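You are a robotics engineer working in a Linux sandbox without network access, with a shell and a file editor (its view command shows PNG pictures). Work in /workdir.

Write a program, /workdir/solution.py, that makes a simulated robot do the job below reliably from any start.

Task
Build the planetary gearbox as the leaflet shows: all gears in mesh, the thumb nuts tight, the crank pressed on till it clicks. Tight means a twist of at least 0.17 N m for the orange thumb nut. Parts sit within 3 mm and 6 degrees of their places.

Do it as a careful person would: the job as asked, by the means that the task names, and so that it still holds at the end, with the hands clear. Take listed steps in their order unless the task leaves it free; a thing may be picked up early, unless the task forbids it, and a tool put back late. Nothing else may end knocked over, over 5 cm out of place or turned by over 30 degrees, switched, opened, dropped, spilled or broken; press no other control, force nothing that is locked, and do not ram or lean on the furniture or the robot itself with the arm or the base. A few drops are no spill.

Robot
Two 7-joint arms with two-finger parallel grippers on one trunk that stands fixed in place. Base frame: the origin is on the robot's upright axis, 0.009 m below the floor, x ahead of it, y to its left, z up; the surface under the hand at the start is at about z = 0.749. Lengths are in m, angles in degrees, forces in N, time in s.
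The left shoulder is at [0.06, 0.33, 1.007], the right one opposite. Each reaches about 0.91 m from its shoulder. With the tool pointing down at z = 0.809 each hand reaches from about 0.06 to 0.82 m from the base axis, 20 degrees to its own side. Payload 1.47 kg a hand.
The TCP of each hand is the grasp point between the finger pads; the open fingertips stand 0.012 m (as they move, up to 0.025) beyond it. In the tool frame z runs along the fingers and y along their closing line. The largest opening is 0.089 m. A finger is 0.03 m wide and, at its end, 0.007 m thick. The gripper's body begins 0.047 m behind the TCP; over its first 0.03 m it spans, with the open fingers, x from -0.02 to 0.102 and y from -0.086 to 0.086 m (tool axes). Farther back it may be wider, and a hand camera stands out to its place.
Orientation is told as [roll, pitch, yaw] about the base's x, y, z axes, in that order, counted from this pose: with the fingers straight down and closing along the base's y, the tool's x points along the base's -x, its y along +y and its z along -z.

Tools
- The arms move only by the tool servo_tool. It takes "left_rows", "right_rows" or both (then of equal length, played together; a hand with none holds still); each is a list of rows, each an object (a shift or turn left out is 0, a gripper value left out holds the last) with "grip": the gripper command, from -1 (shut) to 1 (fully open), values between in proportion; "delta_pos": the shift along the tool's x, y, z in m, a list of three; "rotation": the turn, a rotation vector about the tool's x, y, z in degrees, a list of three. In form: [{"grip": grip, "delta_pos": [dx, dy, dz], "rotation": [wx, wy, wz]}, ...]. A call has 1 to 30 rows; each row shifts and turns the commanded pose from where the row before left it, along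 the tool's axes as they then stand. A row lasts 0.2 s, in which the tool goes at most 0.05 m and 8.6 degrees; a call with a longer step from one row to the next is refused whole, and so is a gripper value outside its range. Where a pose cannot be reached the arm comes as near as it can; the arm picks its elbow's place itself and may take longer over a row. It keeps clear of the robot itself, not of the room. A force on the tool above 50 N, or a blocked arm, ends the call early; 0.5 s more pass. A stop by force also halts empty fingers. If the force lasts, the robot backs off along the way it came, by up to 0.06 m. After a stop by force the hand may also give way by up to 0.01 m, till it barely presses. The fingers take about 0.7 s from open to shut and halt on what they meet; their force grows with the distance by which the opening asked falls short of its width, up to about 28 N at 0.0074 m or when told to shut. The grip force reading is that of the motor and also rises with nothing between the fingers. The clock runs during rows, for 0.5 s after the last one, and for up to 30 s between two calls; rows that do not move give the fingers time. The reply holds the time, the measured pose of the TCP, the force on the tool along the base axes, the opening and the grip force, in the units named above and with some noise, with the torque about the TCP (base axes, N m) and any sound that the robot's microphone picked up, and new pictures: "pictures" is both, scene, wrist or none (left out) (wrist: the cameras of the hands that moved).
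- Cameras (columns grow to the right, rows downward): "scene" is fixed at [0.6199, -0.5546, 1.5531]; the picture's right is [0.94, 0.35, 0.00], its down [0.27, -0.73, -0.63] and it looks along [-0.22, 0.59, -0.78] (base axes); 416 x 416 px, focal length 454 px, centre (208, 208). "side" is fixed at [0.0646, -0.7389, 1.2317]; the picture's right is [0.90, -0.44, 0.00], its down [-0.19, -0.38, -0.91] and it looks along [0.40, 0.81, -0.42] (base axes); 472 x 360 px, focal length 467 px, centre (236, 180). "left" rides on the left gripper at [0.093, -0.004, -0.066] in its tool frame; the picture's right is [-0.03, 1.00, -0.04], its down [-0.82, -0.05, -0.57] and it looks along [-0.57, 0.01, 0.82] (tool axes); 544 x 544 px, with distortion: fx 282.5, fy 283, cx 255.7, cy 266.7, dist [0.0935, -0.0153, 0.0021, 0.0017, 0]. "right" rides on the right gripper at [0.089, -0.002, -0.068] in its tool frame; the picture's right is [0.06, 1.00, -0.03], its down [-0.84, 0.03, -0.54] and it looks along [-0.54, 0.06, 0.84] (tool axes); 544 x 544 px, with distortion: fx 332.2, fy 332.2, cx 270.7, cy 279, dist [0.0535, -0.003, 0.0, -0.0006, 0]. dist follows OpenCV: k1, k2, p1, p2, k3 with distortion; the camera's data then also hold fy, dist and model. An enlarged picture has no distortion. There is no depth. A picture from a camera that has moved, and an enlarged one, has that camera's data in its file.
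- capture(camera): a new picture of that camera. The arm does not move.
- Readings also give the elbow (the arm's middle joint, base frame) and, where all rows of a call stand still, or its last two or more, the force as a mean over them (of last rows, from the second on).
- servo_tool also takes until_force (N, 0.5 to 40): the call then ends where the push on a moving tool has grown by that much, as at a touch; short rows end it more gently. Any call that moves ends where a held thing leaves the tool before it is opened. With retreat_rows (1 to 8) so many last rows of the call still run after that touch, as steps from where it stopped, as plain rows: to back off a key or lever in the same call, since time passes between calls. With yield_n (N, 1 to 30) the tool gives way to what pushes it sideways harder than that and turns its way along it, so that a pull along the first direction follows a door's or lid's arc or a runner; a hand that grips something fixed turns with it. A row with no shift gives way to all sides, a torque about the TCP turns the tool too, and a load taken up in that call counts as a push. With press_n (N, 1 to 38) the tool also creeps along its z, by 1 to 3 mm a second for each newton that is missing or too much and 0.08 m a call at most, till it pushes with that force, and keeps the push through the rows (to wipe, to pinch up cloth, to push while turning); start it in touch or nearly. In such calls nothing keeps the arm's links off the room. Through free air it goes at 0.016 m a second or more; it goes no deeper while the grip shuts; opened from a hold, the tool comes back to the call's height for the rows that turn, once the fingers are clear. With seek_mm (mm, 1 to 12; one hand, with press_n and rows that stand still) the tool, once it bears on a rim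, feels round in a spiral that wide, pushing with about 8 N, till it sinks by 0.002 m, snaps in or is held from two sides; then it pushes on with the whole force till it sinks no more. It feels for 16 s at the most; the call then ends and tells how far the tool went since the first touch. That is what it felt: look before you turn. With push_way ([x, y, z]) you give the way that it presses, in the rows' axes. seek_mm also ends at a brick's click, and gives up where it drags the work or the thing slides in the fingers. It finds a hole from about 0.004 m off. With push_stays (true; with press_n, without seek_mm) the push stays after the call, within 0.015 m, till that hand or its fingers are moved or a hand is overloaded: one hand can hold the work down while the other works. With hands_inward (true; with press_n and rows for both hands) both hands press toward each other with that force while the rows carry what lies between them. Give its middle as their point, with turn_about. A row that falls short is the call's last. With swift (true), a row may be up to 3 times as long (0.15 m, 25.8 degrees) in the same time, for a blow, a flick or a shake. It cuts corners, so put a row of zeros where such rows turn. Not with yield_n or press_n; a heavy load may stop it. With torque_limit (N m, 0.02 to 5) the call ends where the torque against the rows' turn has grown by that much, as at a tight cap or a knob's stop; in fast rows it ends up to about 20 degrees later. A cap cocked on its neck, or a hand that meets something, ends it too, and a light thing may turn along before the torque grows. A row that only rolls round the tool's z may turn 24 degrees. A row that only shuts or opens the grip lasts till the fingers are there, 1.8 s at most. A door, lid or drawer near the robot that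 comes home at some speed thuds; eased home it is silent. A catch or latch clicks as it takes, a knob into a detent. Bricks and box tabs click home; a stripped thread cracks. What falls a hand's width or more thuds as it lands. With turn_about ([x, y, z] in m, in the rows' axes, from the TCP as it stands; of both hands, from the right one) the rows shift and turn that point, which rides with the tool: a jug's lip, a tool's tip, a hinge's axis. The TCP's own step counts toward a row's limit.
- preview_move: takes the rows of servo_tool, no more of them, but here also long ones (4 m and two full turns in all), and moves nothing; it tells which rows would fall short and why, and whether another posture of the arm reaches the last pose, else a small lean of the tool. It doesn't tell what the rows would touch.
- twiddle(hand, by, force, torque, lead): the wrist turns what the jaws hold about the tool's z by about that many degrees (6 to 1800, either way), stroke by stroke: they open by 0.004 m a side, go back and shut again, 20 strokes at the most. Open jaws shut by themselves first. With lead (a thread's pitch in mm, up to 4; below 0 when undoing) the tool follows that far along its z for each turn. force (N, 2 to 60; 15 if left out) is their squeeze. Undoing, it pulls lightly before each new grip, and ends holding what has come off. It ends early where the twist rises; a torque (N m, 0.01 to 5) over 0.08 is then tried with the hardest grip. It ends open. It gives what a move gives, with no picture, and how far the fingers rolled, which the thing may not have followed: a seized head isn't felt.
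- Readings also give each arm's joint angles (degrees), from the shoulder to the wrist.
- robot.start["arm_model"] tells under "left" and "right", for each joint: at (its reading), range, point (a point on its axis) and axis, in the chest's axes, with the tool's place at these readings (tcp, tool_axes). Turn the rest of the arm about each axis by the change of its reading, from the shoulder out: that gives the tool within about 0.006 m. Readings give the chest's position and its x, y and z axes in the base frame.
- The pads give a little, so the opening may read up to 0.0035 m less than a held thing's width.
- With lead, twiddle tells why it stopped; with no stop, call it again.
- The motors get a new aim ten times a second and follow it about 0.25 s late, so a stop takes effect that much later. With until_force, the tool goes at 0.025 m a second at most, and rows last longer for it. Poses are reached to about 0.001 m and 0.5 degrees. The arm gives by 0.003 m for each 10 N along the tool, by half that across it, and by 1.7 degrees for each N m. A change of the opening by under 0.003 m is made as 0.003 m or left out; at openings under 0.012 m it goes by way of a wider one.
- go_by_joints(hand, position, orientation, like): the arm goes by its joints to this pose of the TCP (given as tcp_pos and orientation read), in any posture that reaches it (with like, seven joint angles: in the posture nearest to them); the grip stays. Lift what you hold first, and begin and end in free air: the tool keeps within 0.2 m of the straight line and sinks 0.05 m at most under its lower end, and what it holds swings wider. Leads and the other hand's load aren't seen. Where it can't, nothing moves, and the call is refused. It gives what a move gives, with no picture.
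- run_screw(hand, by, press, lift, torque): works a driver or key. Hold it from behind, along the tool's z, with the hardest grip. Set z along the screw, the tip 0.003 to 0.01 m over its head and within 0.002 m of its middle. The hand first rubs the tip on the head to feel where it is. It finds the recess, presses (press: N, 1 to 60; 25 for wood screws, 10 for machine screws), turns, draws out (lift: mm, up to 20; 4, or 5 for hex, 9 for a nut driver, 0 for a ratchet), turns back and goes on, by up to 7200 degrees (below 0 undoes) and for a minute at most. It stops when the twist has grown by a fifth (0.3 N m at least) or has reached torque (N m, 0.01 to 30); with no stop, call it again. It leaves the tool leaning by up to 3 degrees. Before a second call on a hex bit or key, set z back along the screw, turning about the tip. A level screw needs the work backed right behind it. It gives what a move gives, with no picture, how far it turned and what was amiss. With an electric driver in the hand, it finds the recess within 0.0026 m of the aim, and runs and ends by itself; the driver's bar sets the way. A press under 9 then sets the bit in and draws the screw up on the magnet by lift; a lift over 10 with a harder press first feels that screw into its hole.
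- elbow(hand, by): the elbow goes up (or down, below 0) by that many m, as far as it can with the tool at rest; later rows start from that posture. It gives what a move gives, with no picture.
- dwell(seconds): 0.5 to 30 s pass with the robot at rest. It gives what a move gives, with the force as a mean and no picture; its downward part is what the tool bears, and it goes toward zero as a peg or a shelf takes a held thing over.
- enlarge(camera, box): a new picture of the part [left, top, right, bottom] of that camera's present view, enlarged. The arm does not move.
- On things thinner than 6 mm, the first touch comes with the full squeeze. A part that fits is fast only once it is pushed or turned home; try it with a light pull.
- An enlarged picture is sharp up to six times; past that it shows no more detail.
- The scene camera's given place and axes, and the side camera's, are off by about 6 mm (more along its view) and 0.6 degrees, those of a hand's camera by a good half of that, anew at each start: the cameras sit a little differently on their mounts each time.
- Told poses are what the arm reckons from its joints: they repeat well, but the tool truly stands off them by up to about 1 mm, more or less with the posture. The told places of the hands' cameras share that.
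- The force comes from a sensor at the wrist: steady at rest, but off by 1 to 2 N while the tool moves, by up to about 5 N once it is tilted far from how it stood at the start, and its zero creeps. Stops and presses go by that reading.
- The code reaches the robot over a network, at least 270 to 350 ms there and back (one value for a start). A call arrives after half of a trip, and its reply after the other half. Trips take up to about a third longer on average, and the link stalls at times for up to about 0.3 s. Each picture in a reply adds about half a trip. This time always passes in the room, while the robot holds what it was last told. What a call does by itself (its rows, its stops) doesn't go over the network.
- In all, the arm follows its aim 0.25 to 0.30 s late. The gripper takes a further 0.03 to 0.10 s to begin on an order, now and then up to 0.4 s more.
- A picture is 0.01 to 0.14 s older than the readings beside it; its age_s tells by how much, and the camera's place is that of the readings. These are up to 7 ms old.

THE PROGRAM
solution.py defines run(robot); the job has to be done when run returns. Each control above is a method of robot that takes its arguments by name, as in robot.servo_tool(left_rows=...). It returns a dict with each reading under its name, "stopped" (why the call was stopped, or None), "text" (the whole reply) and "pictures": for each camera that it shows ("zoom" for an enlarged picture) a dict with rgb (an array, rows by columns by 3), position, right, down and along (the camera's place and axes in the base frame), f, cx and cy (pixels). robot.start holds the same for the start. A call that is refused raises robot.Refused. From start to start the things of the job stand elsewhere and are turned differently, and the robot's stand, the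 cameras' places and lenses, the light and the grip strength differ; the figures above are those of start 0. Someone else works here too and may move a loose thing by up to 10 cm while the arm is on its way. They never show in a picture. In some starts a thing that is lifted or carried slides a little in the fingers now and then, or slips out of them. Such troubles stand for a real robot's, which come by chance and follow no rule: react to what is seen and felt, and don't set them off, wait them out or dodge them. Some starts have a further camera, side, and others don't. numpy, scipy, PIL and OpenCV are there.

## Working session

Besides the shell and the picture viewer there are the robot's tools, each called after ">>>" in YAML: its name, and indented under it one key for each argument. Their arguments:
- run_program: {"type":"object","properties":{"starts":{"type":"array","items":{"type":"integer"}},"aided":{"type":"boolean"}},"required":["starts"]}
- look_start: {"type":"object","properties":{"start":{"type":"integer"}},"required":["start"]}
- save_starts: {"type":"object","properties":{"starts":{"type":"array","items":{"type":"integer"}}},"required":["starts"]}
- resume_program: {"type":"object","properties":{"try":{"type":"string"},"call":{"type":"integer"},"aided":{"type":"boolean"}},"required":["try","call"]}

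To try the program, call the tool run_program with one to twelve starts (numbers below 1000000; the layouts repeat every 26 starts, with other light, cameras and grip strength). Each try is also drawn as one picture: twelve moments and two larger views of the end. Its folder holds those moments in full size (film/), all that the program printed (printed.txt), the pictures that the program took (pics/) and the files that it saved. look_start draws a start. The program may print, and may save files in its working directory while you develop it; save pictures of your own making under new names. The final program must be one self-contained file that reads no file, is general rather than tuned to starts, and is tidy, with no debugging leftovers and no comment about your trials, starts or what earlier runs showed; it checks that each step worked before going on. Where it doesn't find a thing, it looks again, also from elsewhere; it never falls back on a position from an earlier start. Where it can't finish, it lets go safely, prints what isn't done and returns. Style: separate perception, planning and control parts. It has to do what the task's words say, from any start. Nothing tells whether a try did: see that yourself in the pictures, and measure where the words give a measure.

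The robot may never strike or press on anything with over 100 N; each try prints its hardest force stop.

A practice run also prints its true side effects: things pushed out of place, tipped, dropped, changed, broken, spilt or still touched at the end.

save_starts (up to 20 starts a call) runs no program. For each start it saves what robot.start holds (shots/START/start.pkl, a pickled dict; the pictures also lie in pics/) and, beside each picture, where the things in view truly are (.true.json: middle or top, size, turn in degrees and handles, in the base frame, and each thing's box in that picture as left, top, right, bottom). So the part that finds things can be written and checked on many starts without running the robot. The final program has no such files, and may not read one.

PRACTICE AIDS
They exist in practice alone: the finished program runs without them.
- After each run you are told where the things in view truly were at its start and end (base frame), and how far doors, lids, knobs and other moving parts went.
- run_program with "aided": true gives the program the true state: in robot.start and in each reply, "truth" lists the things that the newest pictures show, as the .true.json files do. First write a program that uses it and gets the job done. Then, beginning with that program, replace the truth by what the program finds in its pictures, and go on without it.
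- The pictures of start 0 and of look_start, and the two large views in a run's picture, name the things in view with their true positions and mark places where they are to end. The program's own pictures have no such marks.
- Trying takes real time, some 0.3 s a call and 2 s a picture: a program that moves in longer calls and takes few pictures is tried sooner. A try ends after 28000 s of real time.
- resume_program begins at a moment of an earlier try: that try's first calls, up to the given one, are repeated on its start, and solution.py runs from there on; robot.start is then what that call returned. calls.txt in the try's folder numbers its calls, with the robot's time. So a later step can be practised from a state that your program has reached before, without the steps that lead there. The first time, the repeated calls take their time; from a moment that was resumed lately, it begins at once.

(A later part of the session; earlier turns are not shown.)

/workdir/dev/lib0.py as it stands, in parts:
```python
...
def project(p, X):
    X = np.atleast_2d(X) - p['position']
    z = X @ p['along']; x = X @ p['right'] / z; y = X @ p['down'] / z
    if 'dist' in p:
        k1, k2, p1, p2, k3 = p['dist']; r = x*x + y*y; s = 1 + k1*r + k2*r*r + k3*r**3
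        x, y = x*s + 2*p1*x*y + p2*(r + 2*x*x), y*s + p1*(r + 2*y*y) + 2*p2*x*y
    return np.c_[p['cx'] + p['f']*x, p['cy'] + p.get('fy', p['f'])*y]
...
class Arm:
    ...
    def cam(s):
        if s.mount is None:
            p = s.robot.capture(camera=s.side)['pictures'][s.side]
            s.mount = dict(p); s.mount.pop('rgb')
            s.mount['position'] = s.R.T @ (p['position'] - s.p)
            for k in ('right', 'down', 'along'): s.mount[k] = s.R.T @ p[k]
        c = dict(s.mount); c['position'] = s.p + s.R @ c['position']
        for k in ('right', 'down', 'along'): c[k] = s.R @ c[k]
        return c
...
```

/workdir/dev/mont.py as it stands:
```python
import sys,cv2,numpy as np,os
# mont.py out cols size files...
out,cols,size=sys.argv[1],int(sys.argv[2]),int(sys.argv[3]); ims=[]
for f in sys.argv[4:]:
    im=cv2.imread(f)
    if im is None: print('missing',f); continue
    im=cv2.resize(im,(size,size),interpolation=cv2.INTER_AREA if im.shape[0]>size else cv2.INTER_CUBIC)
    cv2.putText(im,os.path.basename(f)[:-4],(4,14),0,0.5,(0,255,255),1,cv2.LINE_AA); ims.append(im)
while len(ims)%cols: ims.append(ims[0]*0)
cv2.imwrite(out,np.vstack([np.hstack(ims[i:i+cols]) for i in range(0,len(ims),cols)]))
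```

>>> run_program:
  starts: [0]
  aided: true

```text
start 0: the program ran to its end; ended at 141 s after 95 calls; force stops 0; side effects: none; picture: runs/006_start0/film.png
truly, at the start (base frame, m): gearbox base middle [0.431, 0.039, 0.787], turned -78.0 degrees; red bearing middle [0.481, -0.103, 0.753], turned 104.0 degrees; red bearing middle [0.359, -0.085, 0.753], turned 155.0 degrees; red bearing middle [0.281, 0.07, 0.753], turned 145.0 degrees; red bearing middle [0.327, 0.186, 0.753], turned -36.0 degrees; red bearing middle [0.261, 0.213, 0.753], turned 35.0 degrees; planet carrier middle [0.552, 0.223, 0.758], turned -50.0 degrees; ring gear middle [0.371, 0.31, 0.761], turned -157.0 degrees; planet gear middle [0.557, 0.023, 0.762], turned 29.0 degrees; planet gear middle [0.593, 0.384, 0.762], turned -69.0 degrees; planet gear middle [0.446, 0.21, 0.762], turned 35.0 degrees; sun gear middle [0.339, -0.303, 0.777], turned 14.0 degrees; three-armed bridge middle [0.473, -0.217, 0.754], turned -99.0 degrees; white spacer middle [0.518, 0.326, 0.758], turned 168.0 degrees; white spacer middle [0.631, -0.175, 0.758], turned -167.0 degrees; white spacer middle [0.324, -0.042, 0.758], turned 93.0 degrees
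truly, at the end (base frame, m): gearbox base middle [0.431, 0.039, 0.787], turned -78.0 degrees; red bearing middle [0.481, -0.103, 0.753], turned 104.0 degrees; red bearing middle [0.359, -0.085, 0.753], turned 155.0 degrees; red bearing middle [0.281, 0.07, 0.753], turned 145.0 degrees; red bearing middle [0.327, 0.186, 0.753], turned -36.0 degrees; red bearing middle [0.261, 0.213, 0.753], turned 35.0 degrees; planet carrier middle [0.552, 0.223, 0.758], turned -50.0 degrees; ring gear middle [0.371, 0.31, 0.761], turned -157.0 degrees; planet gear middle [0.557, 0.023, 0.762], turned 29.0 degrees; planet gear middle [0.593, 0.384, 0.762], turned -69.0 degrees; planet gear middle [0.446, 0.21, 0.762], turned 35.0 degrees; sun gear middle [0.339, -0.303, 0.777], turned 14.0 degrees; three-armed bridge middle [0.473, -0.217, 0.754], turned -99.0 degrees; white spacer middle [0.518, 0.326, 0.758], turned 168.0 degrees; white spacer middle [0.631, -0.175, 0.758], turned -167.0 degrees; white spacer middle [0.324, -0.042, 0.758], turned 93.0 degrees
r [ 0.1  0.1 -0.1] [   0.     0.1 -109.8] F [ 0.1 -0.2  0.1] T [0.04 0.01 0.  ] gap 0.089 0.0  ["right joints allow a turn about the tool's z of: [210.0, -130.0]"]
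nut r t 82.1 [ 0.3817 -0.115   0.8219] err [ 0.4 -0.  -0.1] [  0.2   0.1 -29.9] F [ 0.2 -0.4  0.1] T [0.06 0.03 0.01] gap 0.089 0.1  ["right joints allow a turn about the tool's z of: [290.0, -60.0]"]
57.78246021270752 [  76.4   -1.4  -42.8  145.2   -1.3   35.8 -115.5]
planet l t 93.0 [0.4367 0.2046 0.8285] err [-0.6 -0.4 -0.5] [ 0.1 -0.2 30.1] F [0.1 0.  0.3] T [-0.01  0.02 -0.01] gap 0.089 0.1  ["left joints allow a turn about the tool's z of: [40.0, -300.0]"]
planet l t 97.1 [0.4506 0.2018 0.8283] err [-0.4  0.5 -0.7] [  0.    0.  120.2] F [-0.2  0.   0.1] T [-0.02 -0.03 -0.01] gap 0.089 0.0  ["left joints allow a turn about the tool's z of: [130.0, -220.0]"]
68.01066994667053 [ 53.8   2.7 -35.5 139.9   2.5  37.9 -43.5]
carrier l t 104.6 [0.5568 0.2142 0.826 ] err [-0.2 -0.1 -0. ] [  0.    0.  120.1] F [-0.1  0.   0.3] T [-0.02  0.    0.  ] gap 0.089 0.0  ["left joints allow a turn about the tool's z of: [130.0, -260.0]"]
carrier l t 108.7 [0.5437 0.2179 0.8257] err [ 0.4 -0.1 -0.3] [ 0.  -0.1 30.1] F [0.1 0.1 0.5] T [-0.02  0.01  0.  ] gap 0.089 0.0  ["left joints allow a turn about the tool's z of: [40.0, -350.0]"]
75.93589067459106 [  33.2   17.3  -20.8  121.3    8.9   42.6 -143.2]
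ring l t 116.4 [0.3632 0.3038 0.8563] err [-0.1  0.2 -0.7] [ 0.1 -0.1 39.9] F [0.  0.2 0.1] T [-0.03  0.01  0.  ] gap 0.089 0.2  ["left joints allow a turn about the tool's z of: [90.0, -360.0]"]
ring l t 120.4 [0.3768 0.3028 0.8561] err [-0.6  0.5 -0.9] [  0.2  -0.1 130.1] F [-0.5  0.   0. ] T [-0.01 -0.07 -0.01] gap 0.089 0.0  ["left joints allow a turn about the tool's z of: [180.0, -270.0]"]
83.9934012889862 [ 11.9 -19.5  -7.4 156.3  -3.4  43.3 -42.4]
base l t 129.6 [0.4383 0.0457 0.882 ] err [-0.4  0.3 -1. ] [  -0.1   -0.2 -140.1] F [ 0.1 -0.2  0. ] T [ 0.01  0.01 -0.01] gap 0.089 0.0  ["left joints allow a turn about the tool's z of: [260.0, -90.0]"]
base l t 133.7 [0.4372 0.0314 0.8822] err [-0.2  0.1 -0.8] [  0.   -0.1 129.8] F [ 0.  -0.1  0.1] T [ 0.   -0.02  0.  ] gap 0.089 0.0  ["left joints allow a turn about the tool's z of: [170.0, -180.0]"]
base l t 137.8 [0.4234 0.0328 0.8823] err [ 0.1  0.2 -0.7] [-0.2 -0.1 40.1] F [-0.1 -0.1  0.2] T [-0.01 -0.02  0.  ] gap 0.089 0.1  ["left joints allow a turn about the tool's z of: [80.0, -270.0]"]
95.67423033714294 [  4.5   7.2  35.5 124.7  -5.6  49.4 -96.5]
```

```bash
cd /workdir; D=$(ls -d runs/* | tail -1); head -2 $D/printed.txt | cut -c1-1500; grep -v '^{' $D/printed.txt | cut -c1-230 | grep -v '^[a-z]'; cd $D; python3 ../../dev/mont.py ../../v/a.png 4 440 bearing*.png spacer*.png sun*.png nut*.png planet*.png
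```

```text
{'stopped': None, 'text': 'right hand would fall short: row 2, 3 (row 2: the arm is stretched; short by 0.117 m and 0.0 degrees; no clear posture reaches the last pose from here)', 'right hand would fall short': 'row 2, 3 (row 2: the arm is stretched; short by 0.117 m and 0.0 degrees; no clear posture reaches the last pose from here)', 'truth': [{'name': 'gearbox base', 'centre': [0.431, 0.039, 0.787], 'size': [0.168, 0.168, 0.075], 'yaw': -78.0, 'tilt': 0, 'foot_top_z': [0.749, 0.824]}, {'name': 'red bearing', 'centre': [0.481, -0.103, 0.753], 'size': [0.022, 0.022, 0.007], 'yaw': 104.0, 'tilt': 0, 'foot_top_z': [0.749, 0.756]}, {'name': 'red bearing', 'centre': [0.359, -0.085, 0.753], 'size': [0.022, 0.022, 0.007], 'yaw': 155.0, 'tilt': 0, 'foot_top_z': [0.749, 0.756]}, {'name': 'red bearing', 'centre': [0.281, 0.07, 0.753], 'size': [0.022, 0.022, 0.007], 'yaw': 145.0, 'tilt': 0, 'foot_top_z': [0.749, 0.756]}, {'name': 'red bearing', 'centre': [0.327, 0.186, 0.753], 'size': [0.022, 0.022, 0.007], 'yaw': -36.0, 'tilt': 0, 'foot_top_z': [0.749, 0.756]}, {'name': 'red bearing', 'centre': [0.261, 0.213, 0.753], 'size': [0.022, 0.022, 0.007], 'yaw': 35.0, 'tilt': 0, 'foot_top_z': [0.749, 0.756]}, {'name': 'planet carrier', 'centre': [0.552, 0.223, 0.758], 'size': [0.074, 0.082, 0.018], 'yaw': -50.0, 'tilt': 0, 'foot_top_z': [0.749, 0.768]}, {'name': 'ring gear', 'centre': [0.371, 0.31, 0.761], 'size': [0.141, 0.143, 0.024], 'yaw': -157.0, 'tilt': 0, 'foot_top_z': [0.749, 0.773]}
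{'stopped': None, 'text': 'every row is in reach', 'every row is in reach': '', 'truth': [{'name': 'gearbox base', 'centre': [0.431, 0.039, 0.787], 'size': [0.168, 0.168, 0.075], 'yaw': -78.0, 'tilt': 0, 'foot_top_z': [0.749, 0.824]}, {'name': 'red bearing', 'centre': [0.481, -0.103, 0.753], 'size': [0.022, 0.022, 0.007], 'yaw': 104.0, 'tilt': 0, 'foot_top_z': [0.749, 0.756]}, {'name': 'red bearing', 'centre': [0.359, -0.085, 0.753], 'size': [0.022, 0.022, 0.007], 'yaw': 155.0, 'tilt': 0, 'foot_top_z': [0.749, 0.756]}, {'name': 'red bearing', 'centre': [0.281, 0.07, 0.753], 'size': [0.022, 0.022, 0.007], 'yaw': 145.0, 'tilt': 0, 'foot_top_z': [0.749, 0.756]}, {'name': 'red bearing', 'centre': [0.327, 0.186, 0.753], 'size': [0.022, 0.022, 0.007], 'yaw': -36.0, 'tilt': 0, 'foot_top_z': [0.749, 0.756]}, {'name': 'red bearing', 'centre': [0.261, 0.213, 0.753], 'size': [0.022, 0.022, 0.007], 'yaw': 35.0, 'tilt': 0, 'foot_top_z': [0.749, 0.756]}, {'name': 'planet carrier', 'centre': [0.552, 0.223, 0.758], 'size': [0.074, 0.082, 0.018], 'yaw': -50.0, 'tilt': 0, 'foot_top_z': [0.749, 0.768]}, {'name': 'ring gear', 'centre': [0.371, 0.31, 0.761], 'size': [0.141, 0.143, 0.024], 'yaw': -157.0, 'tilt': 0, 'foot_top_z': [0.749, 0.773]}, {'name': 'planet gear', 'centre': [0.557, 0.023, 0.762], 'size': [0.041, 0.041, 0.025], 'yaw': 29.0, 'tilt': 0, 'foot_top_z': [0.749, 0.774]}, {'name': 'planet gear', 'centre': [0.593, 0.384, 0.762], 'size': [0.041, 0.041, 0.025], 'yaw': -69.0, 'tilt': 0, 
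10.556879758834839 [ 63.6  19.2 -36.3 123.1  16.9  42.5 -13.6]
19.21825623512268 [  76.5   -1.7  -27.6  144.8   -1.5   36.4 -100. ]
30.828132390975952 [ 14.5 -25.2 -11.6 162.9  -6.9  41.9  49.3]
39.69385814666748 [  33.8    1.5  -17.5  136.4    0.8   42.2 -124.4]
49.57095408439636 [ 60.3  34.3 -42.  103.1  28.2  53.4  -4. ]
57.78246021270752 [  76.4   -1.4  -42.8  145.2   -1.3   35.8 -115.5]
68.01066994667053 [ 53.8   2.7 -35.5 139.9   2.5  37.9 -43.5]
75.93589067459106 [  33.2   17.3  -20.8  121.3    8.9   42.6 -143.2]
83.9934012889862 [ 11.9 -19.5  -7.4 156.3  -3.4  43.3 -42.4]
95.67423033714294 [  4.5   7.2  35.5 124.7  -5.6  49.4 -96.5]
```

View /workdir/v/a.png

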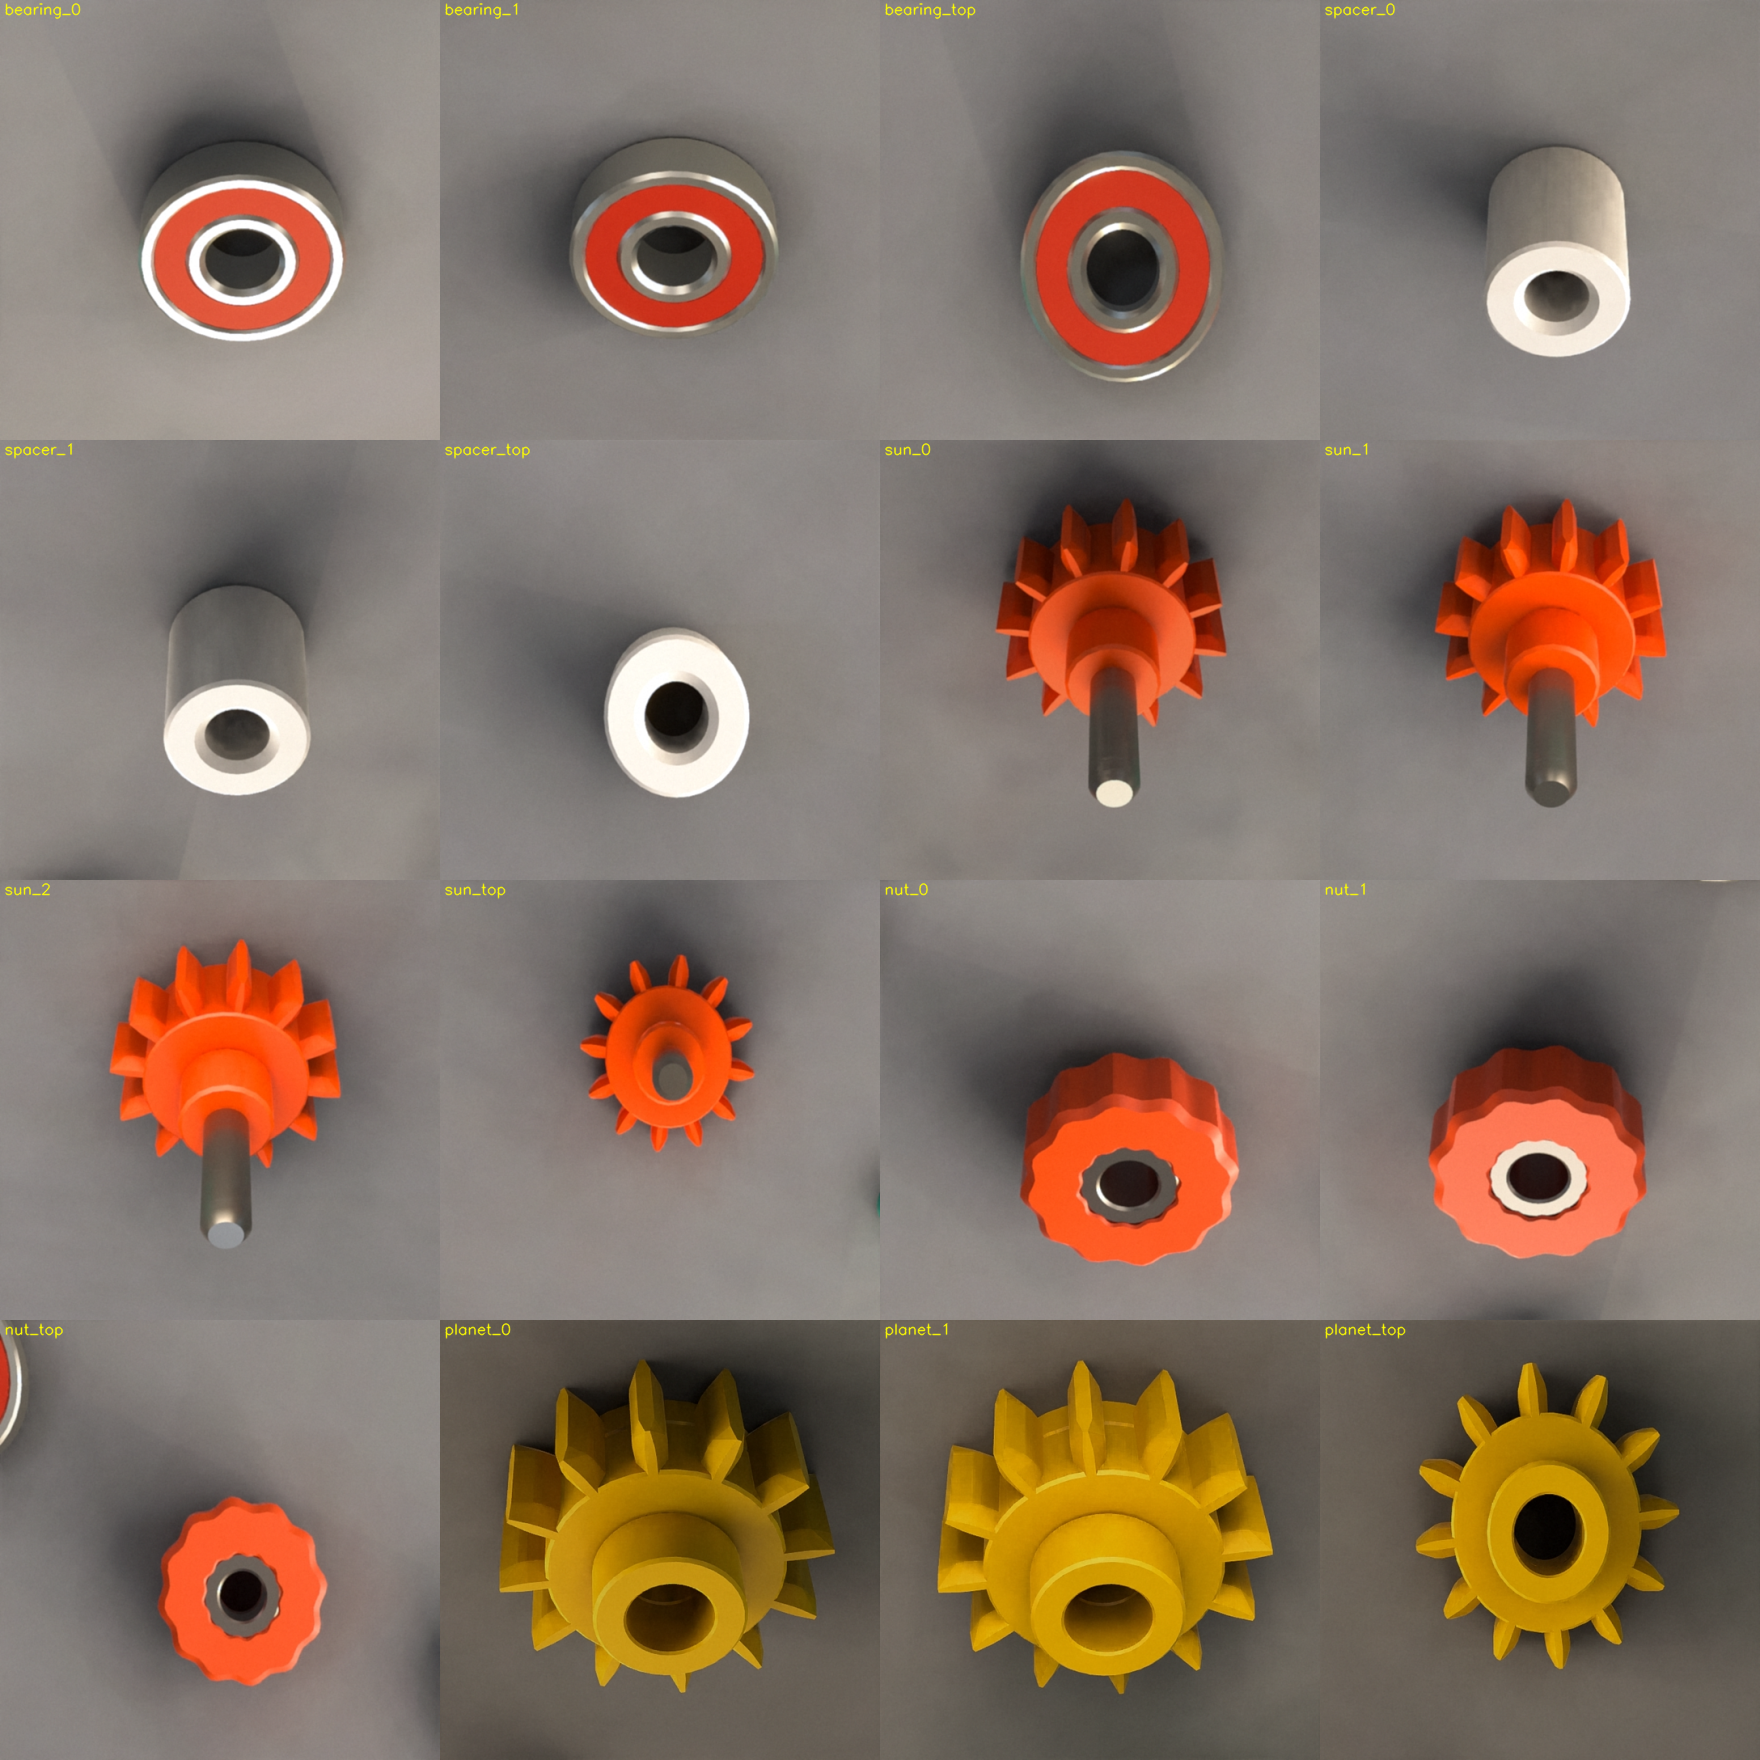

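```bash
cd /workdir; cd runs/006_start0; python3 ../../dev/mont.py ../../v/a.png 4 440 bridge_top.png bridge_0.png crank*.png carrier_top.png carrier_0.png ring_top.png ring_0.png base_top.png base_0.png base_2.png pin.png stud0.png stud1.png
```

```text
(no output)
```

View /workdir/v/a.png

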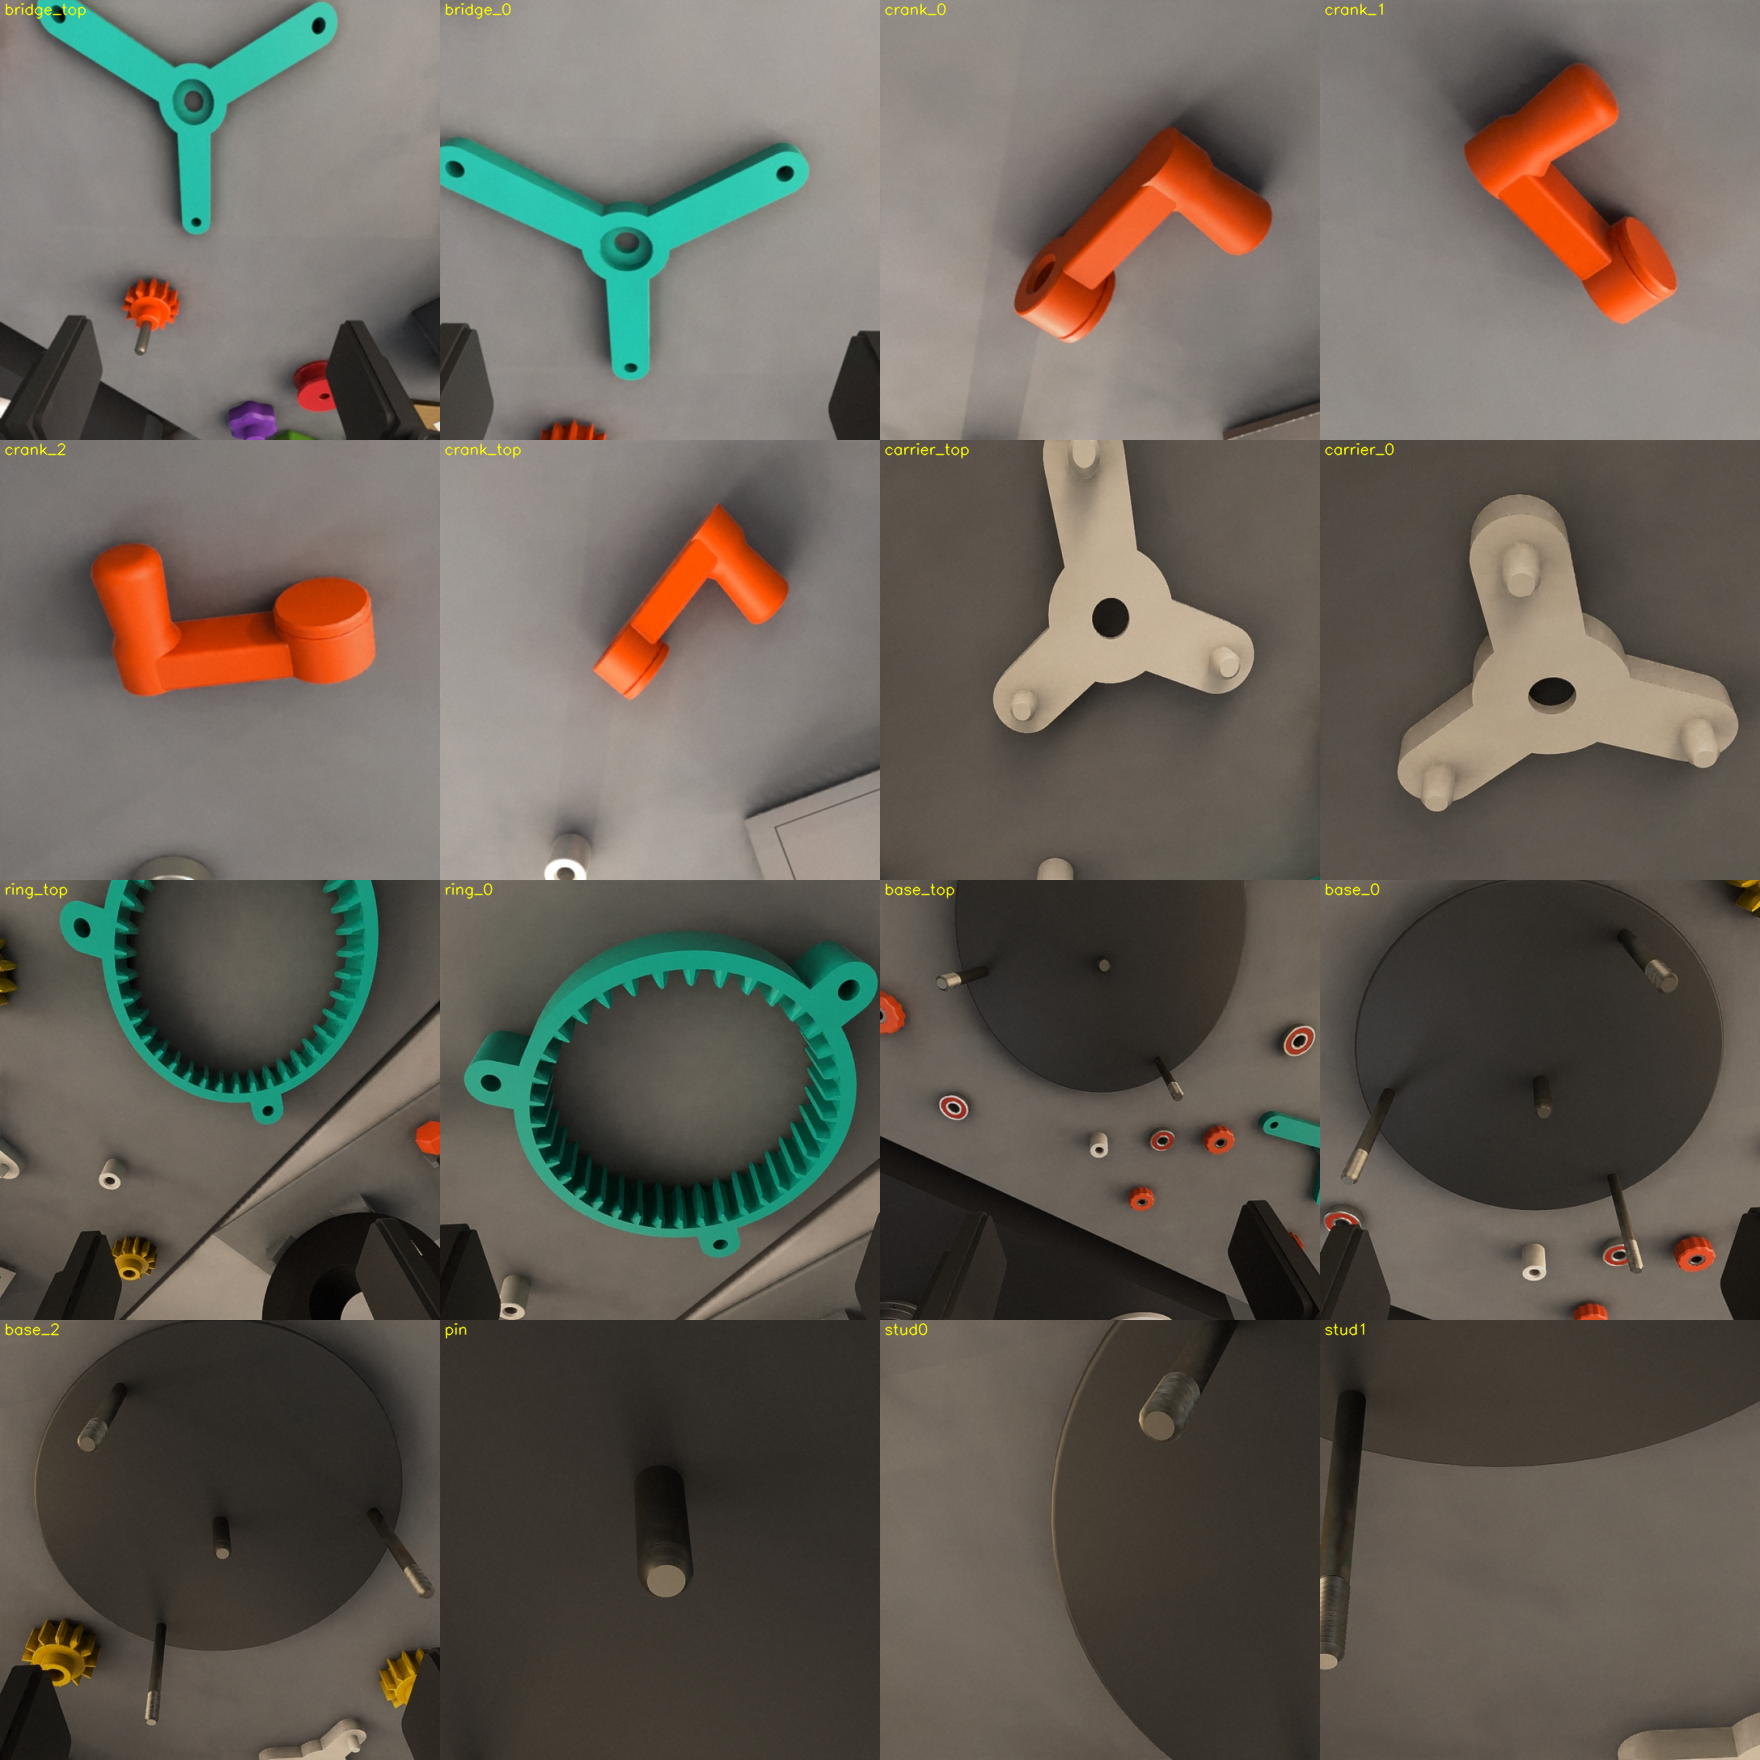

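>>> save_starts:
  starts: [40,41,42,43,44,45,46,47,48,49,50,51,52,53,54,55,56,57,58,59]

```text
shots/40: start.pkl, pics/000_scene.true.json, pics/000_right.true.json, pics/000_left.true.json, pics/000_side.true.json
shots/41: start.pkl, pics/000_scene.true.json, pics/000_right.true.json, pics/000_left.true.json, pics/000_side.true.json
shots/42: start.pkl, pics/000_scene.true.json, pics/000_right.true.json, pics/000_left.true.json, pics/000_side.true.json
shots/43: start.pkl, pics/000_scene.true.json, pics/000_right.true.json, pics/000_left.true.json, pics/000_side.true.json
shots/44: start.pkl, pics/000_scene.true.json, pics/000_right.true.json, pics/000_left.true.json, pics/000_side.true.json
shots/45: start.pkl, pics/000_scene.true.json, pics/000_right.true.json, pics/000_left.true.json, pics/000_side.true.json
shots/46: start.pkl, pics/000_scene.true.json, pics/000_right.true.json, pics/000_left.true.json, pics/000_side.true.json
shots/47: start.pkl, pics/000_scene.true.json, pics/000_right.true.json, pics/000_left.true.json, pics/000_side.true.json
shots/48: start.pkl, pics/000_scene.true.json, pics/000_right.true.json, pics/000_left.true.json, pics/000_side.true.json
shots/49: start.pkl, pics/000_scene.true.json, pics/000_right.true.json, pics/000_left.true.json, pics/000_side.true.json
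shots/50: start.pkl, pics/000_scene.true.json, pics/000_right.true.json, pics/000_left.true.json, pics/000_side.true.json
shots/51: start.pkl, pics/000_scene.true.json, pics/000_right.true.json, pics/000_left.true.json, pics/000_side.true.json
shots/52: start.pkl, pics/000_scene.true.json, pics/000_right.true.json, pics/000_left.true.json, pics/000_side.true.json
shots/53: start.pkl, pics/000_scene.true.json, pics/000_right.true.json, pics/000_left.true.json, pics/000_side.true.json
shots/54: start.pkl, pics/000_scene.true.json, pics/000_right.true.json, pics/000_left.true.json, pics/000_side.true.json
shots/55: start.pkl, pics/000_scene.true.json, pics/000_right.true.json, pics/000_left.true.json, pics/000_side.true.json
shots/56: start.pkl, pics/000_scene.true.json, pics/000_right.true.json, pics/000_left.true.json, pics/000_side.true.json
shots/57: start.pkl, pics/000_scene.true.json, pics/000_right.true.json, pics/000_left.true.json, pics/000_side.true.json
shots/58: start.pkl, pics/000_scene.true.json, pics/000_right.true.json, pics/000_left.true.json, pics/000_side.true.json
shots/59: start.pkl, pics/000_scene.true.json, pics/000_right.true.json, pics/000_left.true.json, pics/000_side.true.json
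```

>>> save_starts:
  starts: [60,61,62,63,64,65,66,67,68,69,70,71,72,73,74,75,76,77,78,79]

```text
shots/60: start.pkl, pics/000_scene.true.json, pics/000_right.true.json, pics/000_left.true.json, pics/000_side.true.json
shots/61: start.pkl, pics/000_scene.true.json, pics/000_right.true.json, pics/000_left.true.json, pics/000_side.true.json
shots/62: start.pkl, pics/000_scene.true.json, pics/000_right.true.json, pics/000_left.true.json, pics/000_side.true.json
shots/63: start.pkl, pics/000_scene.true.json, pics/000_right.true.json, pics/000_left.true.json, pics/000_side.true.json
shots/64: start.pkl, pics/000_scene.true.json, pics/000_right.true.json, pics/000_left.true.json, pics/000_side.true.json
shots/65: start.pkl, pics/000_scene.true.json, pics/000_right.true.json, pics/000_left.true.json, pics/000_side.true.json
shots/66: start.pkl, pics/000_scene.true.json, pics/000_right.true.json, pics/000_left.true.json, pics/000_side.true.json
shots/67: start.pkl, pics/000_scene.true.json, pics/000_right.true.json, pics/000_left.true.json, pics/000_side.true.json
shots/68: start.pkl, pics/000_scene.true.json, pics/000_right.true.json, pics/000_left.true.json, pics/000_side.true.json
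shots/69: start.pkl, pics/000_scene.true.json, pics/000_right.true.json, pics/000_left.true.json, pics/000_side.true.json
shots/70: start.pkl, pics/000_scene.true.json, pics/000_right.true.json, pics/000_left.true.json, pics/000_side.true.json
shots/71: start.pkl, pics/000_scene.true.json, pics/000_right.true.json, pics/000_left.true.json, pics/000_side.true.json
shots/72: start.pkl, pics/000_scene.true.json, pics/000_right.true.json, pics/000_left.true.json, pics/000_side.true.json
shots/73: start.pkl, pics/000_scene.true.json, pics/000_right.true.json, pics/000_left.true.json, pics/000_side.true.json
shots/74: start.pkl, pics/000_scene.true.json, pics/000_right.true.json, pics/000_left.true.json, pics/000_side.true.json
shots/75: start.pkl, pics/000_scene.true.json, pics/000_right.true.json, pics/000_left.true.json, pics/000_side.true.json
shots/76: start.pkl, pics/000_scene.true.json, pics/000_right.true.json, pics/000_left.true.json, pics/000_side.true.json
shots/77: start.pkl, pics/000_scene.true.json, pics/000_right.true.json, pics/000_left.true.json, pics/000_side.true.json
shots/78: start.pkl, pics/000_scene.true.json, pics/000_right.true.json, pics/000_left.true.json, pics/000_side.true.json
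shots/79: start.pkl, pics/000_scene.true.json, pics/000_right.true.json, pics/000_left.true.json, pics/000_side.true.json
```

>>> save_starts:
  starts: [80,81,82,83,84,85,86,87,88,89,90,91,92,93,94,95,96,97,98,99]

```text
shots/80: start.pkl, pics/000_scene.true.json, pics/000_right.true.json, pics/000_left.true.json, pics/000_side.true.json
shots/81: start.pkl, pics/000_scene.true.json, pics/000_right.true.json, pics/000_left.true.json, pics/000_side.true.json
shots/82: start.pkl, pics/000_scene.true.json, pics/000_right.true.json, pics/000_left.true.json, pics/000_side.true.json
shots/83: start.pkl, pics/000_scene.true.json, pics/000_right.true.json, pics/000_left.true.json, pics/000_side.true.json
shots/84: start.pkl, pics/000_scene.true.json, pics/000_right.true.json, pics/000_left.true.json, pics/000_side.true.json
shots/85: start.pkl, pics/000_scene.true.json, pics/000_right.true.json, pics/000_left.true.json, pics/000_side.true.json
shots/86: start.pkl, pics/000_scene.true.json, pics/000_right.true.json, pics/000_left.true.json, pics/000_side.true.json
shots/87: start.pkl, pics/000_scene.true.json, pics/000_right.true.json, pics/000_left.true.json, pics/000_side.true.json
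shots/88: start.pkl, pics/000_scene.true.json, pics/000_right.true.json, pics/000_left.true.json, pics/000_side.true.json
shots/89: start.pkl, pics/000_scene.true.json, pics/000_right.true.json, pics/000_left.true.json, pics/000_side.true.json
shots/90: start.pkl, pics/000_scene.true.json, pics/000_right.true.json, pics/000_left.true.json, pics/000_side.true.json
shots/91: start.pkl, pics/000_scene.true.json, pics/000_right.true.json, pics/000_left.true.json, pics/000_side.true.json
shots/92: start.pkl, pics/000_scene.true.json, pics/000_right.true.json, pics/000_left.true.json, pics/000_side.true.json
shots/93: start.pkl, pics/000_scene.true.json, pics/000_right.true.json, pics/000_left.true.json, pics/000_side.true.json
shots/94: start.pkl, pics/000_scene.true.json, pics/000_right.true.json, pics/000_left.true.json, pics/000_side.true.json
shots/95: start.pkl, pics/000_scene.true.json, pics/000_right.true.json, pics/000_left.true.json, pics/000_side.true.json
shots/96: start.pkl, pics/000_scene.true.json, pics/000_right.true.json, pics/000_left.true.json, pics/000_side.true.json
shots/97: start.pkl, pics/000_scene.true.json, pics/000_right.true.json, pics/000_left.true.json, pics/000_side.true.json
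shots/98: start.pkl, pics/000_scene.true.json, pics/000_right.true.json, pics/000_left.true.json, pics/000_side.true.json
shots/99: start.pkl, pics/000_scene.true.json, pics/000_right.true.json, pics/000_left.true.json, pics/000_side.true.json
```

```bash
cd /workdir; python3 -c "
import json,numpy as np,os
S=np.array([[0.06,0.33],[0.06,-0.33]])
out=[];mind=[]
for i in range(100):
    d=json.load(open(f'shots/{i}/pics/000_scene.true.json'))['things']
    r=[np.linalg.norm(S-t['centre'][:2],axis=1) for t in d]
    k=int(np.argmax([x.min() for x in r]))
    out.append((r[k].min(),i,d[k]['name'][:8],r[0].round(2).tolist(),sum(x.min()>0.715 for x in r),max(t['tilt'] for t in d),os.path.exists(f'shots/{i}/pics/000_side.png')))
    mind.append(min(x.min() for x in r))
out.sort(reverse=True)
for o in out[:42]: print('%.3f'%o[0],*o[1:])
print('tilts',max(o[5] for o in out),'side',sum(o[6] for o in out), 'nearest',np.sort(mind)[:10].round(2))
print(np.sort([min(o[3]) for o in out])[::-1][:30]); print(np.sort([max(o[3]) for o in out])[::-1][:50])
"

```

```text
1.006 33 planet g [0.78, 0.8] 6 0 True
0.984 94 planet g [0.72, 0.84] 8 0 True
0.984 68 planet g [0.72, 0.84] 8 0 True
0.984 42 planet g [0.72, 0.84] 8 0 True
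0.984 16 planet g [0.72, 0.84] 8 0 True
0.842 65 planet g [0.59, 0.62] 1 0 True
0.842 39 planet g [0.59, 0.62] 1 0 True
0.842 13 planet g [0.59, 0.62] 1 0 True
0.827 98 planet g [0.59, 0.63] 3 0 True
0.827 72 planet g [0.59, 0.63] 3 0 True
0.827 46 planet g [0.59, 0.63] 3 0 True
0.827 20 planet g [0.59, 0.63] 3 0 True
0.820 88 red bear [0.64, 0.77] 4 0 True
0.820 62 red bear [0.64, 0.77] 4 0 True
0.820 36 red bear [0.64, 0.77] 4 0 True
0.820 10 red bear [0.64, 0.77] 4 0 True
0.813 90 planet g [0.65, 0.64] 3 0 True
0.813 64 planet g [0.65, 0.64] 3 0 True
0.813 12 planet g [0.65, 0.64] 3 0 True
0.807 85 planet g [0.58, 0.65] 2 0 True
0.807 59 planet g [0.58, 0.65] 2 0 True
0.806 7 planet g [0.58, 0.65] 2 0 True
0.798 61 sun gear [0.61, 0.59] 2 0 True
0.797 87 sun gear [0.61, 0.59] 2 0 True
0.797 9 sun gear [0.61, 0.59] 2 0 True
0.797 91 planet g [0.59, 0.56] 1 0 True
0.786 84 white sp [0.68, 0.76] 2 0 True
0.786 58 white sp [0.68, 0.76] 2 0 True
0.768 38 planet g [0.58, 0.65] 2 0 True
0.763 89 white sp [0.68, 0.48] 1 0 True
0.763 63 white sp [0.68, 0.48] 1 0 True
0.763 37 white sp [0.68, 0.48] 1 0 True
0.763 11 white sp [0.68, 0.48] 1 0 True
0.758 80 white sp [0.58, 0.64] 2 0 True
0.758 54 white sp [0.58, 0.64] 2 0 True
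0.758 28 white sp [0.58, 0.64] 2 0 True
0.758 2 white sp [0.58, 0.64] 2 0 True
0.756 75 sun gear [0.52, 0.68] 1 0 True
0.756 49 sun gear [0.52, 0.68] 1 0 True
0.756 23 sun gear [0.52, 0.68] 1 0 True
0.755 79 red bear [0.71, 0.58] 2 0 True
0.755 53 red bear [0.71, 0.58] 2 0 True
tilts 0 side 100 nearest [0.19 0.19 0.19 0.19 0.21 0.21 0.21 0.23 0.23 0.23]
[0.78 0.72 0.72 0.72 0.72 0.68 0.68 0.67 0.64 0.64 0.64 0.64 0.64 0.64
 0.64 0.6  0.6  0.6  0.6  0.6  0.59 0.59 0.59 0.59 0.59 0.59 0.59 0.59
 0.59 0.59]
[0.84 0.84 0.84 0.84 0.8  0.79 0.77 0.77 0.77 0.77 0.76 0.76 0.74 0.74
 0.74 0.74 0.72 0.72 0.72 0.71 0.71 0.71 0.71 0.71 0.7  0.68 0.68 0.68
 0.68 0.68 0.68 0.68 0.67 0.67 0.67 0.67 0.65 0.65 0.65 0.65 0.65 0.65
 0.65 0.64 0.64 0.64 0.64 0.63 0.63 0.63]
```

```bash
cd /workdir && cat > dev/cranks.py <<'EOF'
exec(open('dev/lib0.py').read())
import json
tiles=[]
for L in range(26):
    best=None
    for i in range(L,100,26):
        s=pickle.load(open(f'shots/{i}/start.pkl','rb')); T=json.load(open(f'shots/{i}/pics/000_scene.true.json'))['things']
        zt=T[0]['foot_top_z'][0]; b=np.array(T[0]['centre'][:2])
        for c,p in s['pictures'].items():
            hsv=cv2.cvtColor(p['rgb'],cv2.COLOR_RGB2HSV)
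            m=((hsv[...,0]<15)&(hsv[...,0]>2)&(hsv[...,1]>150)&(hsv[...,2]>60)).astype(np.uint8)
            n,lab,st,ce=cv2.connectedComponentsWithStats(m)
            for k in range(1,n):
                d=p['along']+(ce[k,0]-p['cx'])/p['f']*p['right']+(ce[k,1]-p['cy'])/p['f']*p['down']
                t=(zt+0.01-p['position'][2])/d[2]; X=p['position']+t*d
                if t<0 or abs(X[1]-b[1])>0.45 or abs(X[0]-b[0])>0.3: continue
                if min(np.linalg.norm(X[:2]-x['centre'][:2]) for x in T)<0.035: continue
                area=st[k,4]*(t/p['f'])**2/np.linalg.norm(d)*1e6
                if 650<area<1400 and (best is None or st[k,4]>best[0]) and st[k,0]>5 and st[k,1]>5 and st[k,0]+st[k,2]<p['rgb'].shape[1]-5:
                    h=int(0.06*p['f']/t)
                    best=(st[k,4],cv2.resize(cv2.getRectSubPix(p['rgb'],(2*h,2*h),tuple(ce[k])),(200,200),interpolation=cv2.INTER_CUBIC),X,c,i)
    im=best[1][...,::-1].copy() if best else np.zeros((200,200,3),np.uint8)
    if best: cv2.putText(im,'%d %s %.2f %.2f'%(best[4],best[3],*best[2][:2]),(2,12),0,0.45,(0,255,255),1,cv2.LINE_AA)
    tiles.append(im)
tiles+= [tiles[0]*0]*2
cv2.imwrite('v/a.png',np.vstack([np.hstack(tiles[i:i+7]) for i in range(0,28,7)]))
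EOF
python3 dev/cranks.py
```

```text
(no output)
```

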